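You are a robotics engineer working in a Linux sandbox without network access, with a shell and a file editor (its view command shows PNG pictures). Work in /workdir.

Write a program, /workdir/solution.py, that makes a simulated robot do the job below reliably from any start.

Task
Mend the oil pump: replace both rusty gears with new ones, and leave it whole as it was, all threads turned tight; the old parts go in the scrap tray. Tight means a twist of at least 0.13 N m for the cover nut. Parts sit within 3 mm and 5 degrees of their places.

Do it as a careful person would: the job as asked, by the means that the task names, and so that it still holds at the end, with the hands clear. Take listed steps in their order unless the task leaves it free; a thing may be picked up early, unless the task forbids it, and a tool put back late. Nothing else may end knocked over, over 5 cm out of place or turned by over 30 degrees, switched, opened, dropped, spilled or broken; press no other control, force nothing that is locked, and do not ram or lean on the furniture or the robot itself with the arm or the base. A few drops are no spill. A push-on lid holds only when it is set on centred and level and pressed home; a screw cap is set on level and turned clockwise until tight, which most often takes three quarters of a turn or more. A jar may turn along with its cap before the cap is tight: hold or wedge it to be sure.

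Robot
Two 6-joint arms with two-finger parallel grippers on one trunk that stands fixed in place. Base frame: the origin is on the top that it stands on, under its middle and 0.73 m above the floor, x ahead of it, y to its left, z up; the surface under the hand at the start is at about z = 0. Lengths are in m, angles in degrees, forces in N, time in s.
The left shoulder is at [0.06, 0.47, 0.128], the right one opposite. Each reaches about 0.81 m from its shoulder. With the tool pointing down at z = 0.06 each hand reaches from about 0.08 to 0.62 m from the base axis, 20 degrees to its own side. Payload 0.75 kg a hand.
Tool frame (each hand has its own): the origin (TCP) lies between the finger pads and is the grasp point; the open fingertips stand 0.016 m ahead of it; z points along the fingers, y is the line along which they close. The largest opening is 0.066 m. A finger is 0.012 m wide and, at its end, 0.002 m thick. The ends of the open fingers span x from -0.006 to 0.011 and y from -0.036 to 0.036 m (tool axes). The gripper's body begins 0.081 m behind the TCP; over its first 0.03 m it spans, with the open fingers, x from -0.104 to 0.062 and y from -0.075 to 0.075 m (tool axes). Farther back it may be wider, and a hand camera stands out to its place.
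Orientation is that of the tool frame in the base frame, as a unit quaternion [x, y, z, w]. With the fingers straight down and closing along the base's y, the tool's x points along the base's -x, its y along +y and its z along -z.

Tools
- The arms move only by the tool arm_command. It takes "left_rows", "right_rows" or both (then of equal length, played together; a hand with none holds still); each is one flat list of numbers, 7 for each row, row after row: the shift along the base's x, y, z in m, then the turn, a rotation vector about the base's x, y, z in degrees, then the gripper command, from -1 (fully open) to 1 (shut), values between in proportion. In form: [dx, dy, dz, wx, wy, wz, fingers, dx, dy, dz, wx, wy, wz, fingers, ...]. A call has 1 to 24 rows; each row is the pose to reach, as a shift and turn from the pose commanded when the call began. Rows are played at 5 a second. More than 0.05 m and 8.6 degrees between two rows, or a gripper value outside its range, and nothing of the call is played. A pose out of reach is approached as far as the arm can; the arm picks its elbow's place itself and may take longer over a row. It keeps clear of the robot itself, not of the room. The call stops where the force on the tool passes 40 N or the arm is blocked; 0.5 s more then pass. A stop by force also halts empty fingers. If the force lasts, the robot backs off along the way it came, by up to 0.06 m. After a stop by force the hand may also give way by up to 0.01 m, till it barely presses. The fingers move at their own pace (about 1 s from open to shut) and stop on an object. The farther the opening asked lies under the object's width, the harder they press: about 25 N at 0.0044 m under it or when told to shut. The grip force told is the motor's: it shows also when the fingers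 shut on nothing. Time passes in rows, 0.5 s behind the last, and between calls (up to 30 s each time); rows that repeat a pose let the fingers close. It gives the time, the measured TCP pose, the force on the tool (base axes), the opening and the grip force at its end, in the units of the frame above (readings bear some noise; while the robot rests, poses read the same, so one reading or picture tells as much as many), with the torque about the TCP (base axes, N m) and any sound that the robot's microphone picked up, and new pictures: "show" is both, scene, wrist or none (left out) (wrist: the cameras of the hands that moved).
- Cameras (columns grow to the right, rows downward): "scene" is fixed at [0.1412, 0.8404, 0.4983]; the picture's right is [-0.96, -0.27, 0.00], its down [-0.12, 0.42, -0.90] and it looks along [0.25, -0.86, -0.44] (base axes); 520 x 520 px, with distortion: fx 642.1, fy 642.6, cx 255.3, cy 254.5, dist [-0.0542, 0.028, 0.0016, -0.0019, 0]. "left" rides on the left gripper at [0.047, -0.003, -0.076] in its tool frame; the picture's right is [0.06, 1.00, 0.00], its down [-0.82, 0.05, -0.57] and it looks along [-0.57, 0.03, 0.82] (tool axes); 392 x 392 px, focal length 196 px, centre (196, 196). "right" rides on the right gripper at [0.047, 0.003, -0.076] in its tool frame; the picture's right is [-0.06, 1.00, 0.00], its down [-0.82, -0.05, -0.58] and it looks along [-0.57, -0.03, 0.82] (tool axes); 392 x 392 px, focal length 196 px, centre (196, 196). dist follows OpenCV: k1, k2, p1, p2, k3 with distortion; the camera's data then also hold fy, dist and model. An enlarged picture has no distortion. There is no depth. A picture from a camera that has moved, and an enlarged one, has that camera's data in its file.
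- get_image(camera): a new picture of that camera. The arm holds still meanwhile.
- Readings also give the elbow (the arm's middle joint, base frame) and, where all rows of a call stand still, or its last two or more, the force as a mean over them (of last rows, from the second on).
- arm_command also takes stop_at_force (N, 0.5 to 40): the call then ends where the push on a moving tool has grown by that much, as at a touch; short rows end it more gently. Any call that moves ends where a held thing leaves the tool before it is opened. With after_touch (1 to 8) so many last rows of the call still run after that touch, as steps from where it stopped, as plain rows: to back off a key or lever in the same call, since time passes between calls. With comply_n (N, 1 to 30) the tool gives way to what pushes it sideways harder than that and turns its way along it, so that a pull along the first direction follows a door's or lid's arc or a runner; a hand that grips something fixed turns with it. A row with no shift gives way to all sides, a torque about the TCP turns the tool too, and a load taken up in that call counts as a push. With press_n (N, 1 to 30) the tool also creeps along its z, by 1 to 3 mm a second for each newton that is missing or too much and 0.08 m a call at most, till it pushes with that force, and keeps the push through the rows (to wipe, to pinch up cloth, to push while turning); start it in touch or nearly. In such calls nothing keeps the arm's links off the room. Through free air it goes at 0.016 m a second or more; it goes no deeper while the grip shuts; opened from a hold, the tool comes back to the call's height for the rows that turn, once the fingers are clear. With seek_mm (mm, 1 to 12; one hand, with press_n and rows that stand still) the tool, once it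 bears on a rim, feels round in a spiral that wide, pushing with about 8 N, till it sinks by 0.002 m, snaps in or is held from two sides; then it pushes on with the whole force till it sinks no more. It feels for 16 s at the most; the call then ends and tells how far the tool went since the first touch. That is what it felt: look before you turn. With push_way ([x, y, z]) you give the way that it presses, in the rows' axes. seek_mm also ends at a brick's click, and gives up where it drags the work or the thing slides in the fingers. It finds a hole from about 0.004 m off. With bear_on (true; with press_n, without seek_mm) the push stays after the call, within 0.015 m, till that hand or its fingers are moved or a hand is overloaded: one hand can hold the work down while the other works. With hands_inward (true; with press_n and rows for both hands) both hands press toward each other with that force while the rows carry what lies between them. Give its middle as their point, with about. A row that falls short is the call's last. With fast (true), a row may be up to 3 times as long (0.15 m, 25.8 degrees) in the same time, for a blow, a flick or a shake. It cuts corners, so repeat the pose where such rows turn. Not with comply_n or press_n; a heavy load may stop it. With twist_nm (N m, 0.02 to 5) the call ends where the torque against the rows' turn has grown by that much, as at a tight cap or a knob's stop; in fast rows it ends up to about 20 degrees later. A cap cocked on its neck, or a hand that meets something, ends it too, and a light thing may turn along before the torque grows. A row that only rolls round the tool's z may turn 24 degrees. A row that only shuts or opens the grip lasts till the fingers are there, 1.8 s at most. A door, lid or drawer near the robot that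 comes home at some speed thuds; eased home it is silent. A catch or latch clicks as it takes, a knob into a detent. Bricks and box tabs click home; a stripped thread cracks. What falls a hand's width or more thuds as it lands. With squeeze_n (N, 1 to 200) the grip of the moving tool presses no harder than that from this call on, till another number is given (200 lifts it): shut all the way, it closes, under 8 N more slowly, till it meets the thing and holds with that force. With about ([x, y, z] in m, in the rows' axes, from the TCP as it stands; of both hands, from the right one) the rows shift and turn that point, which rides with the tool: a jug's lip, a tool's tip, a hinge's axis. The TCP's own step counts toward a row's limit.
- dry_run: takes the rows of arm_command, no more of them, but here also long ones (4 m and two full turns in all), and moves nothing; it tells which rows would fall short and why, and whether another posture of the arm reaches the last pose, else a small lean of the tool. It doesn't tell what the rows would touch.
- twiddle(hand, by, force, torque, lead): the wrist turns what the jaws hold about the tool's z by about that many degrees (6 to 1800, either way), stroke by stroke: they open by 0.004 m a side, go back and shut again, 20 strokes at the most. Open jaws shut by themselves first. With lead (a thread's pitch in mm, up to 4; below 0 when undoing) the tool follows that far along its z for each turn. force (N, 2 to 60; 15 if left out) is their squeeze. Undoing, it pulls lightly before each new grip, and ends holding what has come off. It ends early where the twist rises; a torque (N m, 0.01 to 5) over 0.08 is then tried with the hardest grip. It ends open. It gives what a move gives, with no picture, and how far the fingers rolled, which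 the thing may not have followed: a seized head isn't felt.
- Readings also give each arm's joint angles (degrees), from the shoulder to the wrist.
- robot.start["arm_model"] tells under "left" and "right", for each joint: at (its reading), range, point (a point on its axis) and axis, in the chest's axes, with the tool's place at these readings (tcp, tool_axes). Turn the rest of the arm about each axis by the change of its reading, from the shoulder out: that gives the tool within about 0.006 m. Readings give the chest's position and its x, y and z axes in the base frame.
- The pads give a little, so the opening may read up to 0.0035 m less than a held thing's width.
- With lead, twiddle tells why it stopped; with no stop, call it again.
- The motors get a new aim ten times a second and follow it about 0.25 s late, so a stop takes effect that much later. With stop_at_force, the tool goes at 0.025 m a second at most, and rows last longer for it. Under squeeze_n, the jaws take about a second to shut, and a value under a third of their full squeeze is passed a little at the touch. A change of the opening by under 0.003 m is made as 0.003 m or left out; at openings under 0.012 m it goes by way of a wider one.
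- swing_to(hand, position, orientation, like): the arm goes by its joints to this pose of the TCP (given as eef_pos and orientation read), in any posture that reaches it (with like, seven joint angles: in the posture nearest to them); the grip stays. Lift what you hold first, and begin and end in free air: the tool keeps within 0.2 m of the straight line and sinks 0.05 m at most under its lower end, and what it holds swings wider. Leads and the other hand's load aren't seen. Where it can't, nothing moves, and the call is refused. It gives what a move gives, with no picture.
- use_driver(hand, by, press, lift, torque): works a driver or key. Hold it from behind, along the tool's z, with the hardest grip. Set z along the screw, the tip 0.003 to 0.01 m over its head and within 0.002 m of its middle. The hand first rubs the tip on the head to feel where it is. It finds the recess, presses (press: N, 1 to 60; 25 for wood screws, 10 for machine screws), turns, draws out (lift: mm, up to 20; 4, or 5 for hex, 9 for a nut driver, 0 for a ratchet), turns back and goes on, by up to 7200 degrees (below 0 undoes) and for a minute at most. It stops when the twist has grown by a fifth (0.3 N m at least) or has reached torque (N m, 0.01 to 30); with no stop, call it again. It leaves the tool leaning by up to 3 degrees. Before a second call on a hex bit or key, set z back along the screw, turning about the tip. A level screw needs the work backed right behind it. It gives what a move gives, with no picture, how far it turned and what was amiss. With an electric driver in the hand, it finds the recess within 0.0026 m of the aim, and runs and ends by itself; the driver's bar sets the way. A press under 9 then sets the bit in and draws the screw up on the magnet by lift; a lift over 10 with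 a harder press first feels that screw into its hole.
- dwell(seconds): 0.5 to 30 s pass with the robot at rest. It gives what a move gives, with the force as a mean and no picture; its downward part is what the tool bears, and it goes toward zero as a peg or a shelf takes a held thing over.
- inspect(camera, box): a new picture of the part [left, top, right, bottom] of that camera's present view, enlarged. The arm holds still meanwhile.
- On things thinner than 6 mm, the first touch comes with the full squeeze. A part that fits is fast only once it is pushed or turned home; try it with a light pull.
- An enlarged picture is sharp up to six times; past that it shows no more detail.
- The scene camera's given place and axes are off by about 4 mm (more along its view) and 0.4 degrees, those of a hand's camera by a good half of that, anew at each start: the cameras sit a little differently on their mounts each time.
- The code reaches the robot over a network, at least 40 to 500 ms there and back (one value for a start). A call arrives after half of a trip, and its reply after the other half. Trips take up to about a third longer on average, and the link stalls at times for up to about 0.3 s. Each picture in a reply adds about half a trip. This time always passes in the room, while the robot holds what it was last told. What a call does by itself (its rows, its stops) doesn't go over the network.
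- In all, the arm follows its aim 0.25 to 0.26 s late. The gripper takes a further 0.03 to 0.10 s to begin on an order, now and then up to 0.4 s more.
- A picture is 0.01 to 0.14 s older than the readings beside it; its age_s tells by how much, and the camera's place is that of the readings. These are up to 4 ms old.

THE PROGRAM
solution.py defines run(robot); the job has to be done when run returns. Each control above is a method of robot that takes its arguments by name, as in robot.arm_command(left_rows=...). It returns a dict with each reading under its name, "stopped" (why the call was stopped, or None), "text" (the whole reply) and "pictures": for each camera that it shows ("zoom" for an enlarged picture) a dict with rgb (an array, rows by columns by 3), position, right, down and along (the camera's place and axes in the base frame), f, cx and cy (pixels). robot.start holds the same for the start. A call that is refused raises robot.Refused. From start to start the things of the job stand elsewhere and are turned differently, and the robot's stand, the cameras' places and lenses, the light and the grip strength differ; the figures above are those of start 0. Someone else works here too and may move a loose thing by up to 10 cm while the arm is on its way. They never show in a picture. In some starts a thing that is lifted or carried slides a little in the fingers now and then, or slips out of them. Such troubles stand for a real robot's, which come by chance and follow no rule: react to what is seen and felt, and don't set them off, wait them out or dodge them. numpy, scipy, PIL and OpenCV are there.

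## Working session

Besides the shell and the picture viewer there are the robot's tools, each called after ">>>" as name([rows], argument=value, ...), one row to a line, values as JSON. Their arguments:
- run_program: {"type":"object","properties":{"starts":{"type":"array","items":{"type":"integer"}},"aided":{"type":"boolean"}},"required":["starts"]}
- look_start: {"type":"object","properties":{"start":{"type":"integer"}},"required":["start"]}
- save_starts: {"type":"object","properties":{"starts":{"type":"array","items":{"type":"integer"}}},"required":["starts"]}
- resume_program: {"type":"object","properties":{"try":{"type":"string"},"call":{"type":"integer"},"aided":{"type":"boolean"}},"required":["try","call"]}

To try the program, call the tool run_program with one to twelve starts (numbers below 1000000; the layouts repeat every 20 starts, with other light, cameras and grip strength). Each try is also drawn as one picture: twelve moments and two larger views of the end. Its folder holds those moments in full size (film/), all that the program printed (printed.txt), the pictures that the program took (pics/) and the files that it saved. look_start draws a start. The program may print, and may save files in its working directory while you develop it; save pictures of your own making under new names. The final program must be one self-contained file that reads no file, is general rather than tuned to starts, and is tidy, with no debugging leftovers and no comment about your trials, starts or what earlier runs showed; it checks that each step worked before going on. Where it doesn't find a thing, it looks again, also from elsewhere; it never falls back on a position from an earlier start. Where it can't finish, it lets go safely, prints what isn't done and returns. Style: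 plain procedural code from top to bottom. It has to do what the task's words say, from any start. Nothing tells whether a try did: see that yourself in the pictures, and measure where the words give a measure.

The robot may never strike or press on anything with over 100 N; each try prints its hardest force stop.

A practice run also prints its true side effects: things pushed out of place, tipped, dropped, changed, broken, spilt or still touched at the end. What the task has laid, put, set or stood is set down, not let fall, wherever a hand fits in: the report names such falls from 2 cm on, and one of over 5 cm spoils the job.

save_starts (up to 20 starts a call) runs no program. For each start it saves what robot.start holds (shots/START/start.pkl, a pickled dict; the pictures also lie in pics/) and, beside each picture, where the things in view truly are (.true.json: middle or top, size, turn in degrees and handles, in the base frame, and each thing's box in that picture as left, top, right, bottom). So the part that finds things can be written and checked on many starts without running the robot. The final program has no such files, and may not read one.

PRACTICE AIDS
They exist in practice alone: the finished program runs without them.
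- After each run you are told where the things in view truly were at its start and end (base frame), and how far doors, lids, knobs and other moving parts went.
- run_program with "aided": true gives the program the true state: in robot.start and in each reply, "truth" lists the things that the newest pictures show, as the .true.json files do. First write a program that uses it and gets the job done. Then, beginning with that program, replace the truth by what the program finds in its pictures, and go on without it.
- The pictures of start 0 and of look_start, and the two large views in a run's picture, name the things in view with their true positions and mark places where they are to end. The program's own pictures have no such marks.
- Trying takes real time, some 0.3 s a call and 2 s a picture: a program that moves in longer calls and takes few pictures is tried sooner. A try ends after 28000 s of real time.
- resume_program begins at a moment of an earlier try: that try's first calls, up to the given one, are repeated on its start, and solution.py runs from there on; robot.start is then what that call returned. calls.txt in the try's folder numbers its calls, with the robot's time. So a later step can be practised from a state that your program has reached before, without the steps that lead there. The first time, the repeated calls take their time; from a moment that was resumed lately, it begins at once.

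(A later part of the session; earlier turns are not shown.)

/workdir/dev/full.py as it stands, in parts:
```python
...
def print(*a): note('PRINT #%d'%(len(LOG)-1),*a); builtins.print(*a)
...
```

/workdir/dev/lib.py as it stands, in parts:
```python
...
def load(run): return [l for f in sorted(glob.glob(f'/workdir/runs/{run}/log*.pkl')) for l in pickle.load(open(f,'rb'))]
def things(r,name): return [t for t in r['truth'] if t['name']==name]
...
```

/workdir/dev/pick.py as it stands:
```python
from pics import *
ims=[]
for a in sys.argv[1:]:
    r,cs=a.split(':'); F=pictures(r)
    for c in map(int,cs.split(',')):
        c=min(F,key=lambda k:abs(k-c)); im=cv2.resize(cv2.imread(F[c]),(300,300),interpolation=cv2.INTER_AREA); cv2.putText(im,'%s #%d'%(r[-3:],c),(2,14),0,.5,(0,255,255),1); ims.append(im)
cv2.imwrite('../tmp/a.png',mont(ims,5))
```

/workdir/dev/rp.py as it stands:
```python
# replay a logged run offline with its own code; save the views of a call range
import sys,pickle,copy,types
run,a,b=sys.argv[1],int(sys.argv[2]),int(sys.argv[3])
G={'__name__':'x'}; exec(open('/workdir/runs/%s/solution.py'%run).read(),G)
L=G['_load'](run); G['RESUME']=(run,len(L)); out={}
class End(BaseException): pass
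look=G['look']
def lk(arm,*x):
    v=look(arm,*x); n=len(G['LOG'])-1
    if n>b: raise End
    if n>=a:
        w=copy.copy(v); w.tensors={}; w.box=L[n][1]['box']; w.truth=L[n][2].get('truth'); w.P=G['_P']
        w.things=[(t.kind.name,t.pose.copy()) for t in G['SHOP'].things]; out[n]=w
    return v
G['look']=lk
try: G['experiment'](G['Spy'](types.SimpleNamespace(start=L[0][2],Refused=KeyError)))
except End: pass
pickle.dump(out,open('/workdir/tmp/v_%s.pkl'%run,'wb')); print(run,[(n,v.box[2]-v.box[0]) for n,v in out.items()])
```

>>> run_program(starts=[165,164,144,132,124,134,151,147,156,160,173,161], aided=true)

```text
start 165: the program ran to its end; ended at 1093 s after 614 calls; force stops 0; side effects: none; picture: runs/029_start165/film.png
truly, at the start (base frame, m): bright gear middle [0.268, 0.075, 0.027], turned -73.0 degrees; bright gear middle [0.179, -0.101, 0.027], turned -146.0 degrees; pump cover middle [0.298, -0.063, 0.059], turned -91.0 degrees; cover nut middle [0.299, -0.014, 0.072], turned -91.0 degrees; cover nut middle [0.298, -0.112, 0.072], turned -91.0 degrees; rusty gear middle [0.298, -0.048, 0.039], turned -91.0 degrees; rusty gear middle [0.298, -0.079, 0.039], turned -73.0 degrees; w scrap top [0.321, 0.206, 0.004], turned -91.0 degrees; gear board middle [0.316, -0.314, 0.01], turned -91.0 degrees; leaflet middle [0.543, -0.066, 0.133], turned -104.0 degrees; scrap tray middle [0.321, 0.206, 0.018], turned -91.0 degrees
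truly, at the end (base frame, m): bright gear middle [0.298, -0.079, 0.039], turned -143.0 degrees; bright gear middle [0.299, -0.048, 0.039], turned -163.0 degrees; pump cover middle [0.299, -0.063, 0.059], turned -91.0 degrees; cover nut middle [0.299, -0.014, 0.072], turned -96.0 degrees; cover nut middle [0.298, -0.112, 0.072], turned -98.0 degrees; rusty gear middle [0.333, 0.179, 0.031], turned -44.0 degrees; rusty gear middle [0.334, 0.241, 0.031], turned -44.0 degrees; w scrap top [0.321, 0.206, 0.004], turned -91.0 degrees; gear board middle [0.316, -0.314, 0.01], turned -91.0 degrees; scrap tray middle [0.321, 0.206, 0.018], turned -91.0 degrees
Trying again: the gear is not in its place.
The pump is mended.
t 1093.0 calls 615

start 164: the program ran to its end; ended at 892 s after 567 calls; force stops 0; side effects: none; picture: runs/029_start164/film.png
truly, at the start (base frame, m): bright gear middle [0.113, -0.098, 0.027], turned -50.0 degrees; bright gear middle [0.297, -0.187, 0.027], turned -170.0 degrees; pump cover middle [0.271, -0.061, 0.059], turned -82.0 degrees; cover nut middle [0.264, -0.013, 0.072], turned -82.0 degrees; cover nut middle [0.278, -0.11, 0.072], turned -82.0 degrees; rusty gear middle [0.269, -0.046, 0.039], turned -82.0 degrees; rusty gear middle [0.273, -0.076, 0.039], turned -64.0 degrees; w scrap top [0.253, 0.209, 0.004], turned -82.0 degrees; gear board middle [0.326, -0.306, 0.01], turned -82.0 degrees; leaflet middle [0.572, -0.121, 0.133], turned -83.0 degrees; scrap tray middle [0.253, 0.209, 0.018], turned -82.0 degrees
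truly, at the end (base frame, m): bright gear middle [0.269, -0.046, 0.039], turned -151.0 degrees; pump cover middle [0.272, -0.061, 0.059], turned -82.0 degrees; cover nut middle [0.264, -0.013, 0.072], turned -87.0 degrees; cover nut middle [0.278, -0.11, 0.072], turned -85.0 degrees; rusty gear middle [0.272, 0.183, 0.031], turned -82.0 degrees; rusty gear middle [0.26, 0.241, 0.031], turned -4.0 degrees; w scrap top [0.253, 0.209, 0.004], turned -82.0 degrees; gear board middle [0.326, -0.306, 0.01], turned -82.0 degrees; scrap tray middle [0.253, 0.209, 0.018], turned -82.0 degrees
The pump is mended.
t 892.2 calls 568

start 144: the program ran to its end; ended at 926 s after 577 calls; force stops 0; side effects: none; picture: runs/029_start144/film.png
truly, at the start (base frame, m): bright gear middle [0.113, -0.098, 0.027], turned -50.0 degrees; bright gear middle [0.297, -0.187, 0.027], turned -170.0 degrees; pump cover middle [0.271, -0.061, 0.059], turned -82.0 degrees; cover nut middle [0.264, -0.013, 0.072], turned -82.0 degrees; cover nut middle [0.278, -0.11, 0.072], turned -82.0 degrees; rusty gear middle [0.269, -0.046, 0.039], turned -82.0 degrees; rusty gear middle [0.273, -0.076, 0.039], turned -64.0 degrees; w scrap top [0.253, 0.209, 0.004], turned -82.0 degrees; gear board middle [0.326, -0.306, 0.01], turned -82.0 degrees; scrap tray middle [0.253, 0.209, 0.018], turned -82.0 degrees; leaflet middle [0.572, -0.121, 0.133], turned -83.0 degrees
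truly, at the end (base frame, m): pump cover middle [0.271, -0.061, 0.059], turned -82.0 degrees; cover nut middle [0.264, -0.013, 0.072], turned 154.0 degrees; cover nut middle [0.278, -0.11, 0.072], turned -88.0 degrees; rusty gear middle [0.269, 0.18, 0.031], turned -82.0 degrees; rusty gear middle [0.264, 0.236, 0.031], turned -34.0 degrees; w scrap top [0.253, 0.209, 0.004], turned -82.0 degrees; gear board middle [0.326, -0.306, 0.01], turned -82.0 degrees; scrap tray middle [0.253, 0.209, 0.018], turned -82.0 degrees
The pump is mended.
t 925.5 calls 578

start 132: the program ran to its end; ended at 1280 s after 505 calls; force stops 0; side effects: none; picture: runs/029_start132/film.png
truly, at the start (base frame, m): bright gear middle [0.392, -0.255, 0.027], turned 33.0 degrees; bright gear middle [0.137, -0.231, 0.027], turned 40.0 degrees; pump cover middle [0.208, -0.001, 0.059], turned -75.0 degrees; cover nut middle [0.196, 0.047, 0.072], turned -75.0 degrees; cover nut middle [0.221, -0.048, 0.072], turned -75.0 degrees; w scrap top [0.159, 0.266, 0.004], turned -75.0 degrees; leaflet middle [0.488, 0.022, 0.133], turned -69.0 degrees; gear board middle [0.291, -0.237, 0.01], turned -75.0 degrees; scrap tray middle [0.159, 0.266, 0.018], turned -75.0 degrees
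truly, at the end (base frame, m): bright gear middle [0.392, -0.255, 0.027], turned 33.0 degrees; bright gear middle [0.137, -0.231, 0.027], turned 40.0 degrees; pump cover middle [0.32, 0.337, 0.027], turned -75.0 degrees; cover nut middle [0.143, -0.052, 0.006], turned 164.0 degrees; rusty gear middle [0.205, 0.014, 0.039], turned -75.0 degrees; rusty gear middle [0.212, -0.015, 0.039], turned -57.0 degrees; w scrap top [0.159, 0.266, 0.004], turned -75.0 degrees; gear board middle [0.291, -0.237, 0.01], turned -75.0 degrees; scrap tray middle [0.159, 0.266, 0.018], turned -75.0 degrees; leaflet middle [0.488, 0.022, 0.133], turned -69.0 degrees
Trying again: the cover slipped out of the fingers.
Stopped: the cover is nowhere to be seen. Not done: take off the cover; scrap a rusty gear; scrap a rusty gear; fit a new gear; fit a new gear; put the cover back; tighten a cover nut; tighten a cover nut.
t 1280.2 calls 506

start 124: the program ran to its end; ended at 977 s after 597 calls; force stops 0; side effects: none; picture: runs/029_start124/film.png
truly, at the start (base frame, m): bright gear middle [0.113, -0.098, 0.027], turned -50.0 degrees; bright gear middle [0.297, -0.187, 0.027], turned -170.0 degrees; pump cover middle [0.271, -0.061, 0.059], turned -82.0 degrees; cover nut middle [0.264, -0.013, 0.072], turned -82.0 degrees; cover nut middle [0.278, -0.11, 0.072], turned -82.0 degrees; rusty gear middle [0.269, -0.046, 0.039], turned -82.0 degrees; rusty gear middle [0.273, -0.076, 0.039], turned -64.0 degrees; w scrap top [0.253, 0.209, 0.004], turned -82.0 degrees; gear board middle [0.326, -0.306, 0.01], turned -82.0 degrees; scrap tray middle [0.253, 0.209, 0.018], turned -82.0 degrees; leaflet middle [0.572, -0.121, 0.133], turned -83.0 degrees
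truly, at the end (base frame, m): bright gear middle [0.273, -0.076, 0.039], turned -28.0 degrees; bright gear middle [0.269, -0.046, 0.039], turned -152.0 degrees; pump cover middle [0.272, -0.061, 0.059], turned -82.0 degrees; cover nut middle [0.264, -0.013, 0.072], turned -44.0 degrees; cover nut middle [0.278, -0.11, 0.072], turned -85.0 degrees; rusty gear middle [0.274, 0.185, 0.031], turned -81.0 degrees; rusty gear middle [0.262, 0.237, 0.031], turned -33.0 degrees; w scrap top [0.253, 0.209, 0.004], turned -82.0 degrees; gear board middle [0.326, -0.306, 0.01], turned -82.0 degrees; scrap tray middle [0.253, 0.209, 0.018], turned -82.0 degrees
Trying again: the nut is not between the fingers.
The pump is mended.
t 977.0 calls 598

start 134: the program ran to its end; ended at 990 s after 596 calls; force stops 0; side effects: none; picture: runs/029_start134/film.png
truly, at the start (base frame, m): bright gear middle [0.135, -0.278, 0.027], turned -115.0 degrees; bright gear middle [0.144, -0.13, 0.027], turned 23.0 degrees; pump cover middle [0.226, 0.024, 0.059], turned -93.0 degrees; cover nut middle [0.228, 0.073, 0.072], turned -93.0 degrees; cover nut middle [0.224, -0.025, 0.072], turned -93.0 degrees; w scrap top [0.258, 0.293, 0.004], turned -93.0 degrees; leaflet middle [0.464, -0.089, 0.133], turned -102.0 degrees; gear board middle [0.235, -0.226, 0.01], turned -93.0 degrees; scrap tray middle [0.258, 0.293, 0.018], turned -93.0 degrees
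truly, at the end (base frame, m): bright gear middle [0.227, 0.04, 0.039], turned 15.0 degrees; pump cover middle [0.226, 0.024, 0.059], turned -93.0 degrees; cover nut middle [0.228, 0.073, 0.072], turned -113.0 degrees; cover nut middle [0.224, -0.025, 0.072], turned -99.0 degrees; rusty gear middle [0.269, 0.267, 0.031], turned -93.0 degrees; rusty gear middle [0.268, 0.325, 0.031], turned -48.0 degrees; w scrap top [0.258, 0.293, 0.004], turned -93.0 degrees; scrap tray middle [0.258, 0.293, 0.018], turned -93.0 degrees; gear board middle [0.235, -0.226, 0.01], turned -93.0 degrees; leaflet middle [0.464, -0.089, 0.133], turned -102.0 degrees
The pump is mended.
t 990.3 calls 597

start 151: the program ran to its end; ended at 1063 s after 559 calls; force stops 0; side effects: none; picture: runs/029_start151/film.png
truly, at the start (base frame, m): bright gear middle [0.221, -0.242, 0.027], turned -145.0 degrees; bright gear middle [0.337, -0.302, 0.027], turned 148.0 degrees; pump cover middle [0.159, -0.027, 0.059], turned -99.0 degrees; cover nut middle [0.166, 0.022, 0.072], turned -99.0 degrees; cover nut middle [0.151, -0.075, 0.072], turned -99.0 degrees; rusty gear middle [0.161, -0.012, 0.039], turned -99.0 degrees; rusty gear middle [0.156, -0.042, 0.039], turned -81.0 degrees; w scrap top [0.219, 0.237, 0.004], turned -99.0 degrees; leaflet middle [0.436, 0.0, 0.133], turned -112.0 degrees; scrap tray middle [0.219, 0.237, 0.018], turned -99.0 degrees; gear board middle [0.141, -0.277, 0.01], turned -99.0 degrees
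truly, at the end (base frame, m): bright gear middle [0.161, -0.011, 0.039], turned -169.0 degrees; bright gear middle [0.157, -0.042, 0.039], turned -120.0 degrees; pump cover middle [0.159, -0.026, 0.059], turned -99.0 degrees; cover nut middle [0.166, 0.022, 0.072], turned -120.0 degrees; cover nut middle [0.151, -0.075, 0.072], turned -105.0 degrees; rusty gear middle [0.229, 0.209, 0.031], turned -98.0 degrees; rusty gear middle [0.235, 0.268, 0.031], turned -53.0 degrees; w scrap top [0.219, 0.237, 0.004], turned -99.0 degrees; gear board middle [0.141, -0.277, 0.01], turned -99.0 degrees; scrap tray middle [0.219, 0.237, 0.018], turned -99.0 degrees
The pump is mended.
t 1062.6 calls 560

start 147: the program ran to its end; ended at 963 s after 560 calls; force stops 0; side effects: none; picture: runs/029_start147/film.png
truly, at the start (base frame, m): bright gear middle [0.435, -0.172, 0.027], turned -80.0 degrees; bright gear middle [0.261, -0.362, 0.027], turned 76.0 degrees; pump cover middle [0.227, -0.002, 0.059], turned -81.0 degrees; cover nut middle [0.219, 0.046, 0.072], turned -81.0 degrees; cover nut middle [0.235, -0.051, 0.072], turned -81.0 degrees; rusty gear middle [0.225, 0.013, 0.039], turned -81.0 degrees; rusty gear middle [0.23, -0.017, 0.039], turned -63.0 degrees; w scrap top [0.204, 0.267, 0.004], turned -81.0 degrees; leaflet middle [0.49, 0.153, 0.133], turned -96.0 degrees; gear board middle [0.287, -0.246, 0.01], turned -81.0 degrees; scrap tray middle [0.204, 0.267, 0.018], turned -81.0 degrees
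truly, at the end (base frame, m): bright gear middle [0.23, -0.017, 0.039], turned -27.0 degrees; bright gear middle [0.225, 0.013, 0.039], turned 135.0 degrees; pump cover middle [0.227, -0.002, 0.059], turned -81.0 degrees; cover nut middle [0.219, 0.046, 0.072], turned -178.0 degrees; cover nut middle [0.235, -0.051, 0.072], turned -86.0 degrees; rusty gear middle [0.221, 0.244, 0.031], turned -80.0 degrees; rusty gear middle [0.21, 0.304, 0.031], turned -36.0 degrees; w scrap top [0.204, 0.267, 0.004], turned -81.0 degrees; scrap tray middle [0.204, 0.267, 0.018], turned -81.0 degrees; gear board middle [0.287, -0.246, 0.01], turned -81.0 degrees; leaflet middle [0.49, 0.153, 0.133], turned -96.0 degrees
The pump is mended.
t 962.5 calls 561

start 156: the program ran to its end; ended at 1156 s after 648 calls; force stops 0; side effects: none; picture: runs/029_start156/film.png
truly, at the start (base frame, m): bright gear middle [0.289, -0.025, 0.027], turned 129.0 degrees; pump cover middle [0.177, -0.01, 0.059], turned -79.0 degrees; cover nut middle [0.168, 0.038, 0.072], turned -79.0 degrees; cover nut middle [0.187, -0.058, 0.072], turned -79.0 degrees; w scrap top [0.144, 0.258, 0.004], turned -79.0 degrees; leaflet middle [0.458, 0.043, 0.133], turned -74.0 degrees; gear board middle [0.246, -0.252, 0.01], turned -79.0 degrees; scrap tray middle [0.144, 0.258, 0.018], turned -79.0 degrees
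truly, at the end (base frame, m): bright gear middle [0.174, 0.005, 0.039], turned 103.0 degrees; pump cover middle [0.177, -0.01, 0.059], turned -79.0 degrees; cover nut middle [0.168, 0.038, 0.072], turned -85.0 degrees; cover nut middle [0.187, -0.058, 0.072], turned -86.0 degrees; rusty gear middle [0.163, 0.233, 0.031], turned -78.0 degrees; rusty gear middle [0.127, 0.288, 0.031], turned -74.0 degrees; w scrap top [0.144, 0.258, 0.004], turned -79.0 degrees; gear board middle [0.246, -0.252, 0.01], turned -79.0 degrees; scrap tray middle [0.144, 0.258, 0.018], turned -79.0 degrees
Trying again: the gear slipped out of the fingers.
Trying again: the gear is not in its place.
The pump is mended.
t 1156.1 calls 649

start 160: the program ran to its end; ended at 1026 s after 589 calls; force stops 0; side effects: none; picture: runs/029_start160/film.png
truly, at the start (base frame, m): bright gear middle [0.249, -0.365, 0.027], turned -69.0 degrees; bright gear middle [0.396, -0.014, 0.027], turned -167.0 degrees; pump cover middle [0.284, 0.031, 0.059], turned -100.0 degrees; cover nut middle [0.293, 0.079, 0.072], turned -100.0 degrees; cover nut middle [0.275, -0.017, 0.072], turned -100.0 degrees; rusty gear middle [0.287, 0.046, 0.039], turned -100.0 degrees; rusty gear middle [0.281, 0.016, 0.039], turned -82.0 degrees; w scrap top [0.353, 0.293, 0.004], turned -100.0 degrees; gear board middle [0.258, -0.218, 0.01], turned -100.0 degrees; leaflet middle [0.555, 0.039, 0.133], turned -101.0 degrees; scrap tray middle [0.353, 0.293, 0.018], turned -100.0 degrees
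truly, at the end (base frame, m): pump cover middle [0.284, 0.031, 0.059], turned -100.0 degrees; cover nut middle [0.293, 0.079, 0.072], turned -122.0 degrees; cover nut middle [0.275, -0.017, 0.072], turned -124.0 degrees; rusty gear middle [0.358, 0.263, 0.031], turned -99.0 degrees; rusty gear middle [0.367, 0.322, 0.031], turned -56.0 degrees; w scrap top [0.353, 0.293, 0.004], turned -100.0 degrees; scrap tray middle [0.353, 0.293, 0.018], turned -100.0 degrees; gear board middle [0.258, -0.218, 0.01], turned -100.0 degrees
Trying again: the cover slipped out of the fingers.
The pump is mended.
t 1025.5 calls 590

start 173: the program ran to its end; ended at 1289 s after 599 calls; force stops 0; side effects: none; picture: runs/029_start173/film.png
truly, at the start (base frame, m): bright gear middle [0.218, -0.062, 0.027], turned -122.0 degrees; bright gear middle [0.121, -0.26, 0.027], turned 32.0 degrees; pump cover middle [0.248, 0.075, 0.059], turned -94.0 degrees; cover nut middle [0.252, 0.124, 0.072], turned -94.0 degrees; cover nut middle [0.244, 0.027, 0.072], turned -94.0 degrees; rusty gear middle [0.249, 0.091, 0.039], turned -94.0 degrees; rusty gear middle [0.247, 0.06, 0.039], turned -76.0 degrees; w scrap top [0.289, 0.343, 0.004], turned -94.0 degrees; leaflet middle [0.532, -0.068, 0.133], turned -103.0 degrees; gear board middle [0.249, -0.175, 0.01], turned -94.0 degrees; scrap tray middle [0.289, 0.343, 0.018], turned -94.0 degrees
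truly, at the end (base frame, m): pump cover middle [0.248, 0.075, 0.059], turned -94.0 degrees; cover nut middle [0.252, 0.124, 0.072], turned -114.0 degrees; cover nut middle [0.244, 0.027, 0.072], turned -118.0 degrees; rusty gear middle [0.296, 0.314, 0.031], turned -49.0 degrees; rusty gear middle [0.297, 0.375, 0.031], turned -49.0 degrees; w scrap top [0.289, 0.343, 0.004], turned -94.0 degrees; scrap tray middle [0.289, 0.343, 0.018], turned -94.0 degrees; gear board middle [0.249, -0.175, 0.01], turned -94.0 degrees
Trying again: the gear is not in its place.
The pump is mended.
t 1289.0 calls 600

start 161: the program ran to its end; ended at 975 s after 583 calls; force stops 0; side effects: none; picture: runs/029_start161/film.png
truly, at the start (base frame, m): bright gear middle [0.421, -0.295, 0.027], turned 32.0 degrees; bright gear middle [0.238, -0.122, 0.027], turned 173.0 degrees; pump cover middle [0.221, 0.013, 0.059], turned -87.0 degrees; cover nut middle [0.219, 0.062, 0.072], turned -87.0 degrees; cover nut middle [0.224, -0.036, 0.072], turned -87.0 degrees; rusty gear middle [0.22, 0.028, 0.039], turned -87.0 degrees; rusty gear middle [0.222, -0.002, 0.039], turned -69.0 degrees; w scrap top [0.228, 0.284, 0.004], turned -87.0 degrees; leaflet middle [0.465, 0.149, 0.133], turned -79.0 degrees; gear board middle [0.253, -0.236, 0.01], turned -87.0 degrees; scrap tray middle [0.228, 0.284, 0.018], turned -87.0 degrees
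truly, at the end (base frame, m): bright gear middle [0.221, 0.028, 0.039], turned -14.0 degrees; pump cover middle [0.221, 0.013, 0.059], turned -87.0 degrees; cover nut middle [0.219, 0.062, 0.072], turned 161.0 degrees; cover nut middle [0.224, -0.036, 0.072], turned -95.0 degrees; rusty gear middle [0.241, 0.259, 0.031], turned -87.0 degrees; rusty gear middle [0.237, 0.32, 0.031], turned -87.0 degrees; w scrap top [0.228, 0.284, 0.004], turned -87.0 degrees; scrap tray middle [0.228, 0.284, 0.018], turned -87.0 degrees; gear board middle [0.253, -0.236, 0.01], turned -87.0 degrees; leaflet middle [0.465, 0.149, 0.133], turned -79.0 degrees
Trying again: the gear slipped out of the fingers.
The pump is mended.
t 974.9 calls 584
```

```bash
cd /workdir; grep -n "=====" runs/029_start132/notes.txt | tail -1; awk '/===== .* put_aside cover/{f=1} f' runs/029_start132/notes.txt | head -40 | sed 's/  */ /g' | cut -c1-170; cat dev/pics.py; grep -n "COVER_MARKS =\|COVER_FOOT =" -A3 src/30_models.py
```

```text
117:===== 187 put_aside cover
===== 187 put_aside cover
#187 t373 choose_grip cost 0.9 left slant 0 
#188 t379 fly r (440.8 -56.2 272.8) h105 lean1 q[8, -26, 107, 0, 101, -23] miss [ 0.2 0. 3.7 0.6 0.3 -0. ] calls 1 
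#191 t388 fly l (3.9 2.7 113.7) h-0 lean0 q[72, 31, 67, -1, 84, 2] miss [-1.2 -2.7 -4.6 -0.2 -0.1 0. ] calls 3 
#192 t388 sight_pump True 0.69 moved [-0.1 0. 0.1 0. 0.1 0.1] 
#193 t388 recognise cover True 0.67 (0.0 -0.0 52.0 y0.0 t0.1) ERR [ 0. -0. -0.] y0 tilt 0 
#195 t392 recognise cover True 0.65 (0.3 -0.3 52.0 y-0.0 t0.1) ERR [ 0.3 -0.3 -0. ] y-0 tilt 0 
#199 t398 settle True calls 4 miss [-0.4 -0.9 0.2 -0.3 -0.7 0.2] 
#200 t400 take_hold l (3.7 -0.2 71.7) h-0 lean1 q[72, 33, 72, -1, 78, 2] w54.0 F[1.9, -6.9, 5.9] M[0.29, 0.37, 0.0] cpu 2.0
#202 t403 measure_hold True 0.63 change [ 0.2 0.2 0.1 0.4 -0.1 0. ] (0.6 0.1 93.6 y-0.3 t0.3) ERR [ 0.4 -0.9 -0.4] y1 tilt 0 
#202 t403 lift l (4.3 -0.2 113.5) h-0 lean1 q[72, 32, 66, -1, 85, 2] w54.0 F[1.9, -5.5, -3.2] M[-0.1, -0.14, -0.03] 
# 205 STOPPED stopped in row 3 (left hand): the held thing left the tool; the commanded pose is now the measured one
# 205 arm_command heard: thud
# 205 arm_command stopped in row 3 (left hand): the held thing left the tool; the commanded pose is now the measured one
PRINT #206 Trying again: the cover slipped out of the fingers.
#210 t417 recognise cover False 0.09 (-285.4 151.1 59.4 y0.1 t0.3) ERR [ 12.1 -44.6 39.4] y0 tilt 90 
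#211 t420 fly l (-286.3 151.8 214.6) h0 lean0 q[35, -15, 109, -1, 88, -35] miss [ 1. -0.7 -0.6 0. 0.3 -0. ] calls 1 
#214 t432 fly l (-333.2 162.4 210.2) h0 lean0 q[26, -20, 114, -1, 88, -43] miss [ 1. -0.8 0.4 -0.1 0.3 -0.2] calls 1 
#216 t432 detect cover 0.24 (-269.6 96.5 45.2 y-11.4 t72.7) cpu 3.4
#217 t432 recognise cover True 0.52 (-254.3 79.5 -8.5 y11.7 t72.3) ERR [ 43.2 -122.8 -33.3] y12 tilt 90 
#218 t446 fly l (-315.4 74.0 210.9) h0 lean0 q[46, -28, 121, -1, 90, -24] miss [ 1.8 0.1 0.7 0.1 0.3 -0.2] calls 1 
#220 t446 detect cover 0.53 (-318.3 164.3 24.5 y-88.6 t67.1) cpu 3.4
#221 t446 recognise cover False 0.27 (-318.3 164.3 24.5 y-88.6 t67.1) ERR [-20.9 -24.9 0.3] y-89 tilt 90 
#222 t461 fly l (-369.6 171.2 207.6) h-0 lean1 q[18, -22, 117, -1, 88, -51] miss [-1.4 0.4 2.7 0.4 -0.4 0.1] calls 1 
#224 t461 detect cover 0.31 (-291.8 101.4 24.7 y8.3 t71.4) cpu 3.4
#225 t461 recognise cover False -0.0 (-291.8 101.4 24.7 y8.3 t71.4) ERR [ 5.7 -100.9 -0.1] y8 tilt 90 
#226 t475 fly l (-261.8 269.6 211.1) h-0 lean0 q[24, 4, 88, -1, 90, -46] miss [-1.6 -2. -0.8 0.1 -0. 0.1] calls 1 
#228 t475 detect cover 0.30 (-271.0 101.1 10.0 y4.3 t55.1) cpu 2.1
#228 t475 detect cover 0.41 (-272.8 98.5 6.2 y7.1 t54.8) cpu 3.2
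#229 t475 recognise cover False 0.39 (-272.8 98.5 6.2 y7.1 t54.8) ERR [ 24.6 -102.9 -16.8] y7 tilt 90 
#230 t475 recognise cover False 0.39 (-271.0 101.1 10.0 y4.3 t55.1) ERR [ 26.4 -100.3 -13. ] y4 tilt 90 
#232 t498 fly l (-409.6 180.7 210.5) h-180 lean0 q[8, -25, 118, -1, 89, 119] miss [-0.1 1. -0.6 -0.1 0.2 -0. ] calls 2 
#234 t498 detect cover 0.13 (-326.4 109.6 45.9 y-81.1 t68.4) cpu 3.5
#235 t498 recognise cover False 0.36 (-326.4 109.6 45.9 y-81.1 t68.4) ERR [-28.9 -92.6 21.5] y-81 tilt 90 
#240 t527 fly l (-360.3 114.2 198.8) h-90 lean20 q[19, -19, 118, 10, 100, -141] miss [-2.2 -0.4 0.6 0.1 -0.1 -0. ] calls 5 
#241 t527 detect cover 0.07 (-294.7 -36.6 -2.4 y-0.3 t0.8) cpu 2.0
#242 t527 detect cover 0.37 (-288.6 99.9 19.0 y-1.9 t66.5) cpu 3.3
#243 t527 recognise cover False 0.3 (-288.6 99.9 19.0 y-1.9 t66.5) ERR [ 8.9 -102.2 -5.2] y-2 tilt 90 
#244 t527 recognise cover False 0.18 (-294.7 -36.6 -2.4 y-0.3 t0.8) ERR [ 2.8 -232.2 -22.4] y-0 tilt 90 
#245 t543 fly l (-208.6 7.6 213.0) h-60 lean0 q[68, -12, 107, -1, 88, -62] miss [ 1. -2.3 -0.1 0.2 -0.4 0. ] calls 1 
from lib import *
import json
def pictures(run):
    d='/workdir/runs/'+run
    fs=sorted(glob.glob(d+'/pics/*zoom.png'),key=lambda f:int(f.split('/')[-1].split('_')[0]))
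    calls=[int(l.split()[0]) for l in open(d+'/calls.txt') if 'inspect' in l]
    return dict(zip(calls,fs))
def get_view(f):
    p=json.load(open(f[:-3]+'json')); p['rgb']=cv2.imread(f)[...,::-1]; v=view_of(p); v.fingers=[]; return v
def locate(v,P,model):
    exp=inv(v.told)@P
    poses=[exp@flat(0,0,z,y) for z in(-.01,0,.01) for y in(-5,-2.5,0,2.5,5)]
    st,_=best_match(v,model,poses,lattice([.05,.05,0],.0025)@exp[:3,:3].T,(),2.0)
    p,_,f=fit_model(v,model,exp,spread(.02,3),(),st,(4,3,2,1.4,1,.7)); return inv(p),f
70:COVER_FOOT = outline(BODY, 0, 0.004)
71:COVER_MARKS = np.vstack([outline(rounded(0.0633, 0.02735, 0.0203, 5), COVER_HEIGHT, 0.003),
72-                         *[circle(side * x, 0, z, radius, 18) for side in (1, -1) for x, z, radius in (
73-                             (BORE_X, COVER_HEIGHT, 0.00775), (BORE_X, 0.0127, 0.00625),
74-                             (STUD_X, COVER_HEIGHT, 0.00685), (STUD_X, 0.0127, 0.00535))]])
```

View /workdir/runs/029_start132/film.png

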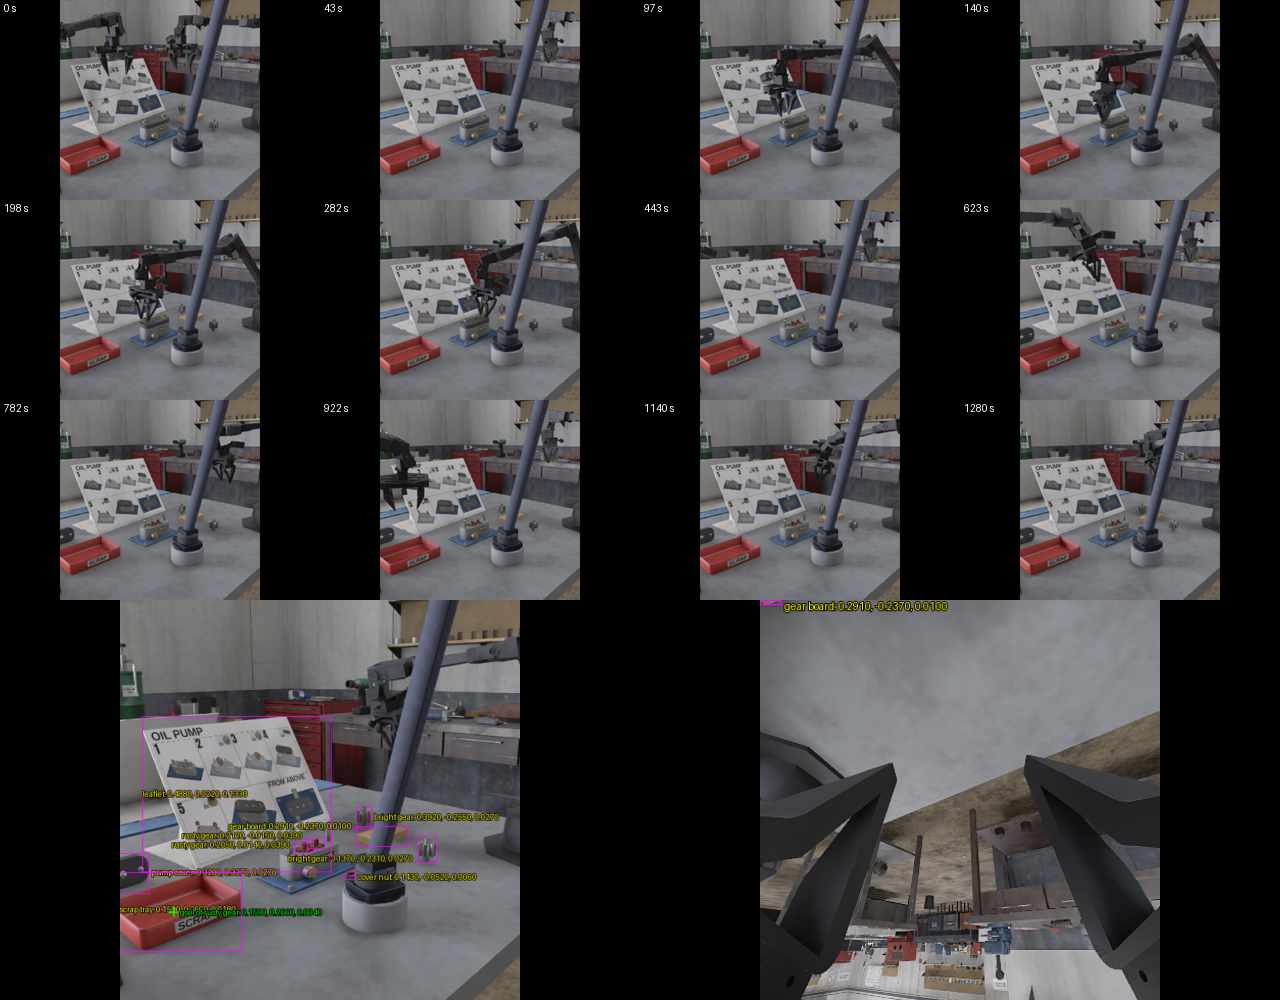

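```bash
cd /workdir && (timeout 560 python3 dev/rp.py 029_start132 208 242 2>&1 | tail -2); python3 - <<'P'
import sys; sys.path.insert(0,'/workdir/dev')
from lib import *
L=load('029_start132'); print(things(L[210][2],'pump cover')); print(things(L[202][2],'pump cover'))
P
cat src/40_fit.py | sed -n 60,144p; cd dev; python3 pick.py 029_start132:210,212,213,215,216,219,223,227,233,241
```

```text
Trying again: the cover slipped out of the fingers.
029_start132 [(210, 278), (212, 296), (213, 343), (215, 296), (216, 302), (217, 115), (219, 296), (220, 313), (221, 83), (223, 296), (224, 276), (225, 109), (227, 296), (228, 386), (229, 148), (230, 148), (233, 296), (234, 392), (235, 132), (241, 296), (242, 392)]
[{'name': 'pump cover', 'centre': [0.32, 0.337, 0.027], 'size': [0.126, 0.054, 0.014], 'yaw': -75.0, 'tilt': 90, 'foot_top_z': [0.0, 0.054]}]
[{'name': 'pump cover', 'centre': [0.209, -0.001, 0.101], 'size': [0.126, 0.054, 0.014], 'yaw': -76.0, 'tilt': 0, 'foot_top_z': [0.094, 0.108]}]


def visible(view, model, pose, solids):
    """The model's edge samples that the picture can show; solids are in the camera's frame."""
    edges = model(inv(pose)[:3, 3])
    points = apply(pose, edges[:, :3])
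    shown = in_picture(view, project(view, points)) & (points[:, 2] > 0.02)
    return edges[shown & ~hidden(points, np.zeros(3), solids)]


def agreement(view, edges, pose):
    """By how much the picture has more edges on the samples than just beside them, from 0 to 1."""
    normals, places, weights = edges_nearby(view, edges, pose, 6)
    misses = places - (normals * project(view, apply(pose, edges[:, :3]))).sum(1)[:, None]
    totals = [(weights * np.exp(-0.5 * (misses - aside) ** 2)).sum(1) for aside in (0, 2.6, -2.6)]
    on, *beside = [(total / (total + 0.15)).mean() for total in totals]
    return (on - np.mean(beside)) / (1 - np.mean(beside))


def fit_model(view, model, expected, doubt, solids=(), start=None, widths=(3, 2, 1.4, 1, 0.7)):
    """Pose of a model in the camera's frame, from its edges and an expected pose.

    Gives the pose, its covariance about the model's own axes and how well the picture agrees.
    """
    pose = expected if start is None else start
    trust = inv(doubt)
    for width in widths:
        edges = visible(view, model, pose, solids)
        if len(edges) < 35:
            return expected, doubt, 0.0
        normals, places, weights = edges_nearby(view, edges, pose, int(3 * width + 1))
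        for _ in range(3):
            points = apply(pose, edges[:, :3])
            misses = places - (normals * project(view, points)).sum(1)[:, None]
            votes = weights * np.exp(-0.5 * (misses / width) ** 2)
            total = votes.sum(1)
            miss = (votes * misses).sum(1) / (total + 1e-12)
            found = total / (total + 0.15)
            slope = np.c_[normals, -(normals * points[:, :2]).sum(1) / points[:, 2]]
            slope = slope * view.focal / points[:, 2:] @ pose[:3, :3]
            slope = np.c_[slope, np.cross(edges[:, :3], slope) * RAD]
            weighted = slope.T * found / max(1.0, 0.5 * width ** 2)
            covariance = inv(weighted @ slope + trust)
            step = covariance @ (weighted @ miss - trust @ twist_of(inv(expected) @ pose))
            pose = pose @ frame(step[:3], step[3:])
    return pose, covariance, agreement(view, edges, pose)


def edge_tensor(view, blur):
    """Squared gradients (xx, xy, yy) of light and colour, fit for scoring edge directions."""
    if blur not in view.tensors:
        image = np.log(cv2.GaussianBlur(view.image, (0, 0), blur) + 25)
        light = image.mean(2, keepdims=True)
        image = np.dstack([light, 1.5 * (image - light)])
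        dx, dy = (cv2.Sobel(image, cv2.CV_32F, *order) * blur / 8 for order in ((1, 0), (0, 1)))
        tensor = np.dstack([(dx * dx).sum(2), (dx * dy).sum(2), (dy * dy).sum(2)])
        tensor /= tensor[..., :1] + tensor[..., 2:] + 0.025 ** 2
        view.tensors[blur] = tensor * view.clear[..., None]
    return view.tensors[blur]


def best_match(view, model, poses, shifts, solids=(), blur=1.3, most=150):
    """The pose, among poses each moved by shifts (camera axes), that lies best on the edges."""
    tensor = edge_tensor(view, blur)
    best, best_score = poses[0], 0.0
    for pose in poses:
        edges = model(inv(pose)[:3, 3])
        edges = edges[~hidden(apply(pose, edges[:, :3]), np.zeros(3), solids)]
        if len(edges) < 12:
            continue
        edges = edges[np.linspace(0, len(edges) - 1, min(most, len(edges))).astype(int)]
        x, y = edge_pixels(view, edges, pose)[1].T
        across = np.c_[x * x - y * y, 4 * x * y, y * y - x * x].astype(np.float32)
        points = apply(pose, edges[:, :3]).astype(np.float32)[None] + shifts.astype(np.float32)[:, None]
        scores = sample(tensor, project(view, points)).reshape(len(shifts), -1) @ across.ravel() / len(edges)
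        if scores.max() > best_score:
            best, best_score = nudged(pose, shifts[scores.argmax()]), scores.max()
    return best, best_score


def lattice(spans, step):
    """Points of a grid about the origin that reaches spans along x, y and z."""
    axes = [np.arange(-int(span / step + 1e-6), int(span / step + 1e-6) + 1) * step for span in spans]
    return np.stack(np.meshgrid(*axes), -1).reshape(-1, 3)
```

View /workdir/tmp/a.png

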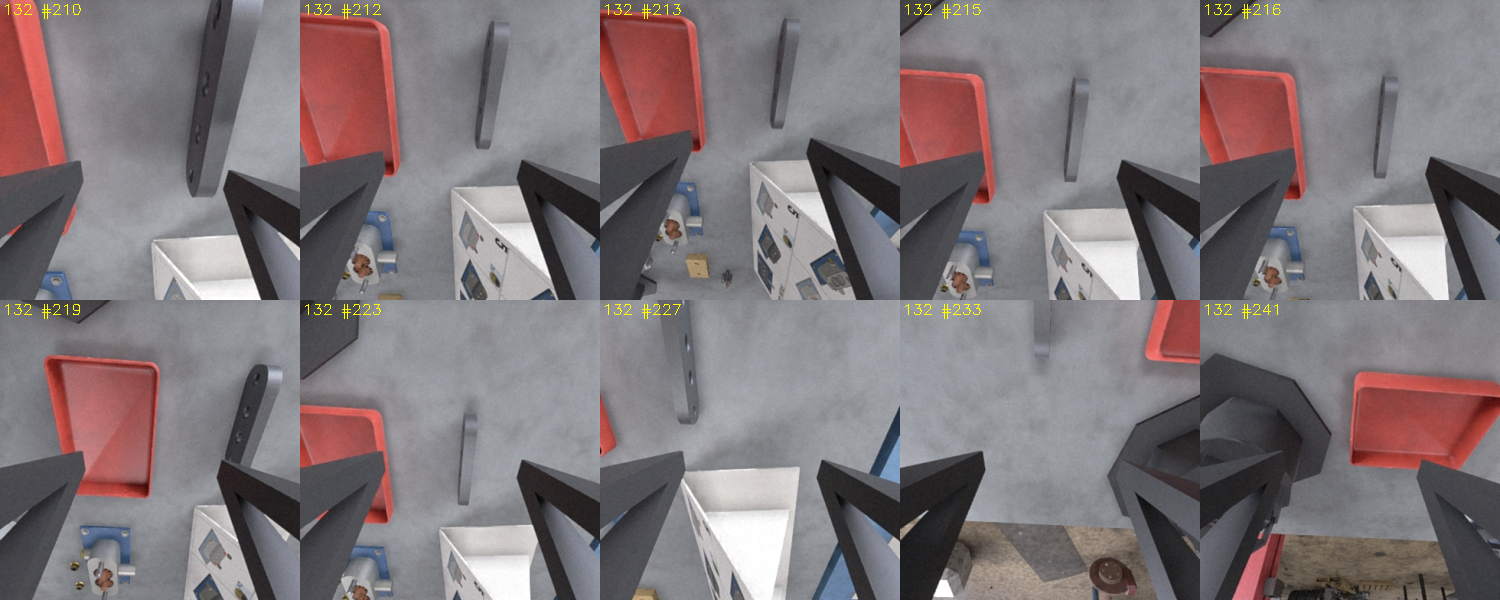

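```bash
cd /workdir && grep -n "def faces" -A6 src/*.py | cut -d- -f3-; grep -n "def blueness" -A5 src/*.py | cut -d- -f3-; grep -n "def moved_edges" -A5 src/*.py | cut -d- -f3-; grep -n "def room" -A8 src/*.py | cut -d- -f3-; sed -n 60,146p src/10_base.py | grep -v '^$'; cat dev/full.py | head -80
```

```text
src/20_shapes.py:61:def faces(edges, eye):
    """Which samples of an anticlockwise outline lie on walls that face the eye."""
    return (np.c_[edges[:, 4], -edges[:, 3]] * (eye[:2] - edges[:, :2])).sum(1) > 0


def flanks(x, y, low, high, radius, eye, count):
    """The two lines that bound an upright cylinder as seen from the eye."""
src/40_fit.py:26:def blueness(image):
    return (image[..., 2] - image[..., 0]) / (image[..., 2] + image[..., 0] + 20)


def edge_pixels(view, edges, pose):
    """Pixels and unit normals of edge samples; pose is that of their frame in the camera's."""
src/20_shapes.py:57:def moved_edges(edges, pose):
    return np.c_[apply(pose, edges[:, :3]), edges[:, 3:6] @ pose[:3, :3].T, edges[:, 6]]


def faces(edges, eye):
    """Which samples of an anticlockwise outline lie on walls that face the eye."""
src/20_shapes.py:88:def room(points, solids):
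    """How far, at least, each point is from the nearest solid."""
    return np.min([(points @ solid[:, :3].T + solid[:, 3]).max(-1) for solid in solids], axis=0)

def flat(x, y, z=0.0, yaw=0.0):
    return frame((x, y, z), (0, 0, yaw))
def from_axes(origin, axes):
    pose = frame(origin)
    pose[:3, :3] = Rotation.from_matrix(np.transpose(axes)).as_matrix()
    return pose
def apply(pose, points):
    return np.asarray(points, float) @ pose[:3, :3].T + pose[:3, 3]
def turn_of(pose):
    return Rotation.from_matrix(pose[:3, :3]).as_rotvec(degrees=True)
def twist_of(pose):
    return np.r_[pose[:3, 3], turn_of(pose)]
def gap(goal, pose):
    """Shift and turn, in the outer frame's axes, that take pose to goal."""
    return np.r_[goal[:3, 3] - pose[:3, 3], turn_of(goal[:3, :3] @ pose[:3, :3].T)]
def nudged(pose, shift, turn=(0, 0, 0)):
    """The pose shifted, and turned about its own origin, in the outer frame's axes."""
    moved = frame(turn=turn) @ pose
    moved[:3, 3] = pose[:3, 3] + shift
    return moved
def raised(pose, height):
    return nudged(pose, (0, 0, height))
def yaw_of(pose):
    return np.arctan2(pose[1, 0] - pose[0, 1], pose[0, 0] + pose[1, 1]) / RAD
def tilt_of(pose):
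    return np.arccos(np.clip(pose[2, 2], -1, 1)) / RAD
def slant_of(tool):
    """How far the fingers point away from straight down."""
    return 180 - tilt_of(tool)
def cant_of(tool):
    """How far the line along which the fingers close is out of level."""
    return np.arcsin(min(1, abs(tool[2, 1]))) / RAD
def wrapped(angle, period=360):
    return (angle + period / 2) % period - period / 2
def hand_down(point, heading, lean=0.0):
    """Tool pose with its camera looking toward heading, the fingers leaning that way."""
    return flat(*point, heading) @ frame(turn=(0, 180 - lean, 0))
def heading_of(tool):
    return np.arctan2(-tool[0, 1], tool[1, 1]) / RAD
def about(place):
    """Matrix that turns a twist about the outer frame's origin into one about place's own axes."""
    back = inv(place)
    change = np.kron(np.eye(2), back[:3, :3])
    change[:3, 3:] = np.cross(back[:3, 3], back[:3, :3].T).T * RAD
    return change
def apart(pose, other):
    """Distance of two poses as seen from above."""
    return norm(pose[:2, 3] - other[:2, 3])
def spread(shift, turn):
    """Covariance of a pose from its standard deviations."""
    return np.diag(np.r_[np.broadcast_to(shift, 3), np.broadcast_to(turn, 3)] ** 2)
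import time as _time
_P=None; _FOUND=[0]; SHOP=None; VIEWS={}
def _ps(p): return '(%.1f %.1f %.1f y%.1f t%.1f)'%(*(p[:3,3]*1000),yaw_of(p),tilt_of(p))
def _truth(thing):
    r=next((l[2] for l in LOG[::-1] if l[0]=='inspect'),{})
    if _P is None or 'truth' not in r: return ''
    name={'nut':'cover nut','cover':'pump cover','scrap tray':'scrap tray'}.get(thing.kind.name) or ('rusty gear' if getattr(thing,'rusty',0) else 'bright gear')
    c=apply(thing.pose,(0,0,thing.kind.height/2)); T=[(apply(inv(_P),t['centre'])-c,t) for t in things(r,name) if 'centre' in t]
    if not T: return 'TRUTH none'
    d,t=min(T,key=lambda x:norm(x[0])); return 'ERR %s y%.0f tilt %s'%((-d*1000).round(1),wrapped(yaw_of(thing.pose)-t['yaw']+yaw_of(_P),thing.kind.period),t.get('tilt'))
def _wrap(name,after=None,before=None):
    f=globals()[name]
    def g(*a,**k):
        b=before(*a,**k) if before else None; t0=_time.process_time()
        r=f(*a,**k)
        if after:
            s=after(r,b,*a,**k); dt=_time.process_time()-t0
            if s is not None: note('#%d t%.0f'%(len(LOG)-1,SPY.t),name,s,'cpu %.1f'%dt if dt>1.5 else '')
        return r
    globals()[name]=g
def _fm(r,b,*a,**k): _FOUND[0]=round(float(r[2]),2)
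def _lk(r,b,*a,**k): pass
def _os(r,b,*a):
    global SHOP; SHOP=r
def _hand(a): T=tool_pose(a); return '%s (%.1f %.1f %.1f) h%.0f lean%.0f q%s'%(a.name[0],*(T[:3,3]*1000),wrapped(heading_of(T)),180-tilt_of(T),a.joints.round().astype(int).tolist())
def _rd(a): r=next(l[2] for l in LOG[::-1] if a.name+'_moment' in l[2]); return 'w%.1f F%s M%s'%(a.width*1000,r[a.name+'_contact_force'],r[a.name+'_moment'])
_wrap('fit_model',_fm); _wrap('look',_lk); _wrap('open_shop',_os)
_wrap('calibrate_mount',lambda r,b,a,v:'%s %s %s'%(r,_FOUND[0],mm(a.mount[:3,3]-a.told_mount[:3,3])))
_wrap('sight_pump',lambda r,b,s,a,v:'%s %s moved %s'%(r,_FOUND[0],mm(gap(tool_pose(a),b)).round(1)),lambda s,a,v:tool_pose(a))
_wrap('recognise',lambda r,b,s,a,t,*x:'%s %s %s %s %s'%(t.kind.name,r,_FOUND[0],_ps(t.pose),_truth(t)))
_wrap('measure_hold',lambda r,b,a:'%s %s change %s %s %s'%(r,_FOUND[0],mm(gap(a.hold,b)).round(1),_ps(a.load.pose),_truth(a.load)),lambda a:a.hold)
_wrap('detect',lambda r,b,v,k,*t:' '.join('%s %.2f %s'%(k.name,q,_ps(p)) for q,p in r) or None)
_wrap('choose_grip',lambda r,b,s,t,p:'cost %.1f %s slant %.0f %s'%(r[0],r[1].name,slant_of(r[2]@inv(r[3])),'TEETH'*bool(extra_width(t.kind,r[3]))) if r[1] else 'NONE')
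_wrap('fly',lambda r,b,s,a,g,*x:'%s miss %s calls %d'%(_hand(a),mm(gap(g,tool_pose(a))).round(1),len(LOG)-b),lambda *a:len(LOG))
_wrap('settle',lambda r,b,a,g,*x,**k:'%s calls %d miss %s'%(r,len(LOG)-b,mm(gap(g,tool_pose(a))).round(1)),lambda *a,**k:len(LOG))
_wrap('lower',lambda r,b,a,g,*x:'above %.1f calls %d miss %s %s'%(r*1000,len(LOG)-b,mm(gap(g,tool_pose(a))).round(1),_rd(a)),lambda *a:len(LOG))
_wrap('stroke',lambda r,b,a,n,ang,**k:'%.0f z%.1f %s %s'%(ang,n.pose[2,3]*1000,_hand(a),_rd(a)))
_wrap('take_hold',lambda r,b,*a:_hand(r)+' '+_rd(r))
_wrap('lift',lambda r,b,a,t:_hand(a)+' '+_rd(a))
_wrap('first_of',lambda r,b,s,t,x:t.kind.name+_ps(t.pose))
_wrap('hunt',lambda r,b,s,t:t.kind.name+_ps(t.pose)+_truth(t))

_wrap('attempt',lambda r,b,s,st,t,*x:'DONE',lambda s,st,t,*x:note('=====',len(LOG)-1,st.__name__,t.kind.name))
_gu=give_up
def give_up(shop):
    import traceback; note('GIVE UP',traceback.format_exc()[-900:]); _gu(shop)
import builtins
def print(*a): note('PRINT #%d'%(len(LOG)-1),*a); builtins.print(*a)
def experiment(robot):
    global _P
    if 'truth' in robot.start:
        cv=things(robot.start,'pump cover')[0]; _P=flat(*cv['centre'][:2],0,cv['yaw'])
        note('TRUE',[(t['name'],mm(apply(inv(_P),t['centre'])).round().tolist()) for t in robot.start['truth'] if t['name'] in('bright gear','scrap tray')])
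    _run(robot); print('t',SPY.t,'calls',len(LOG))
```

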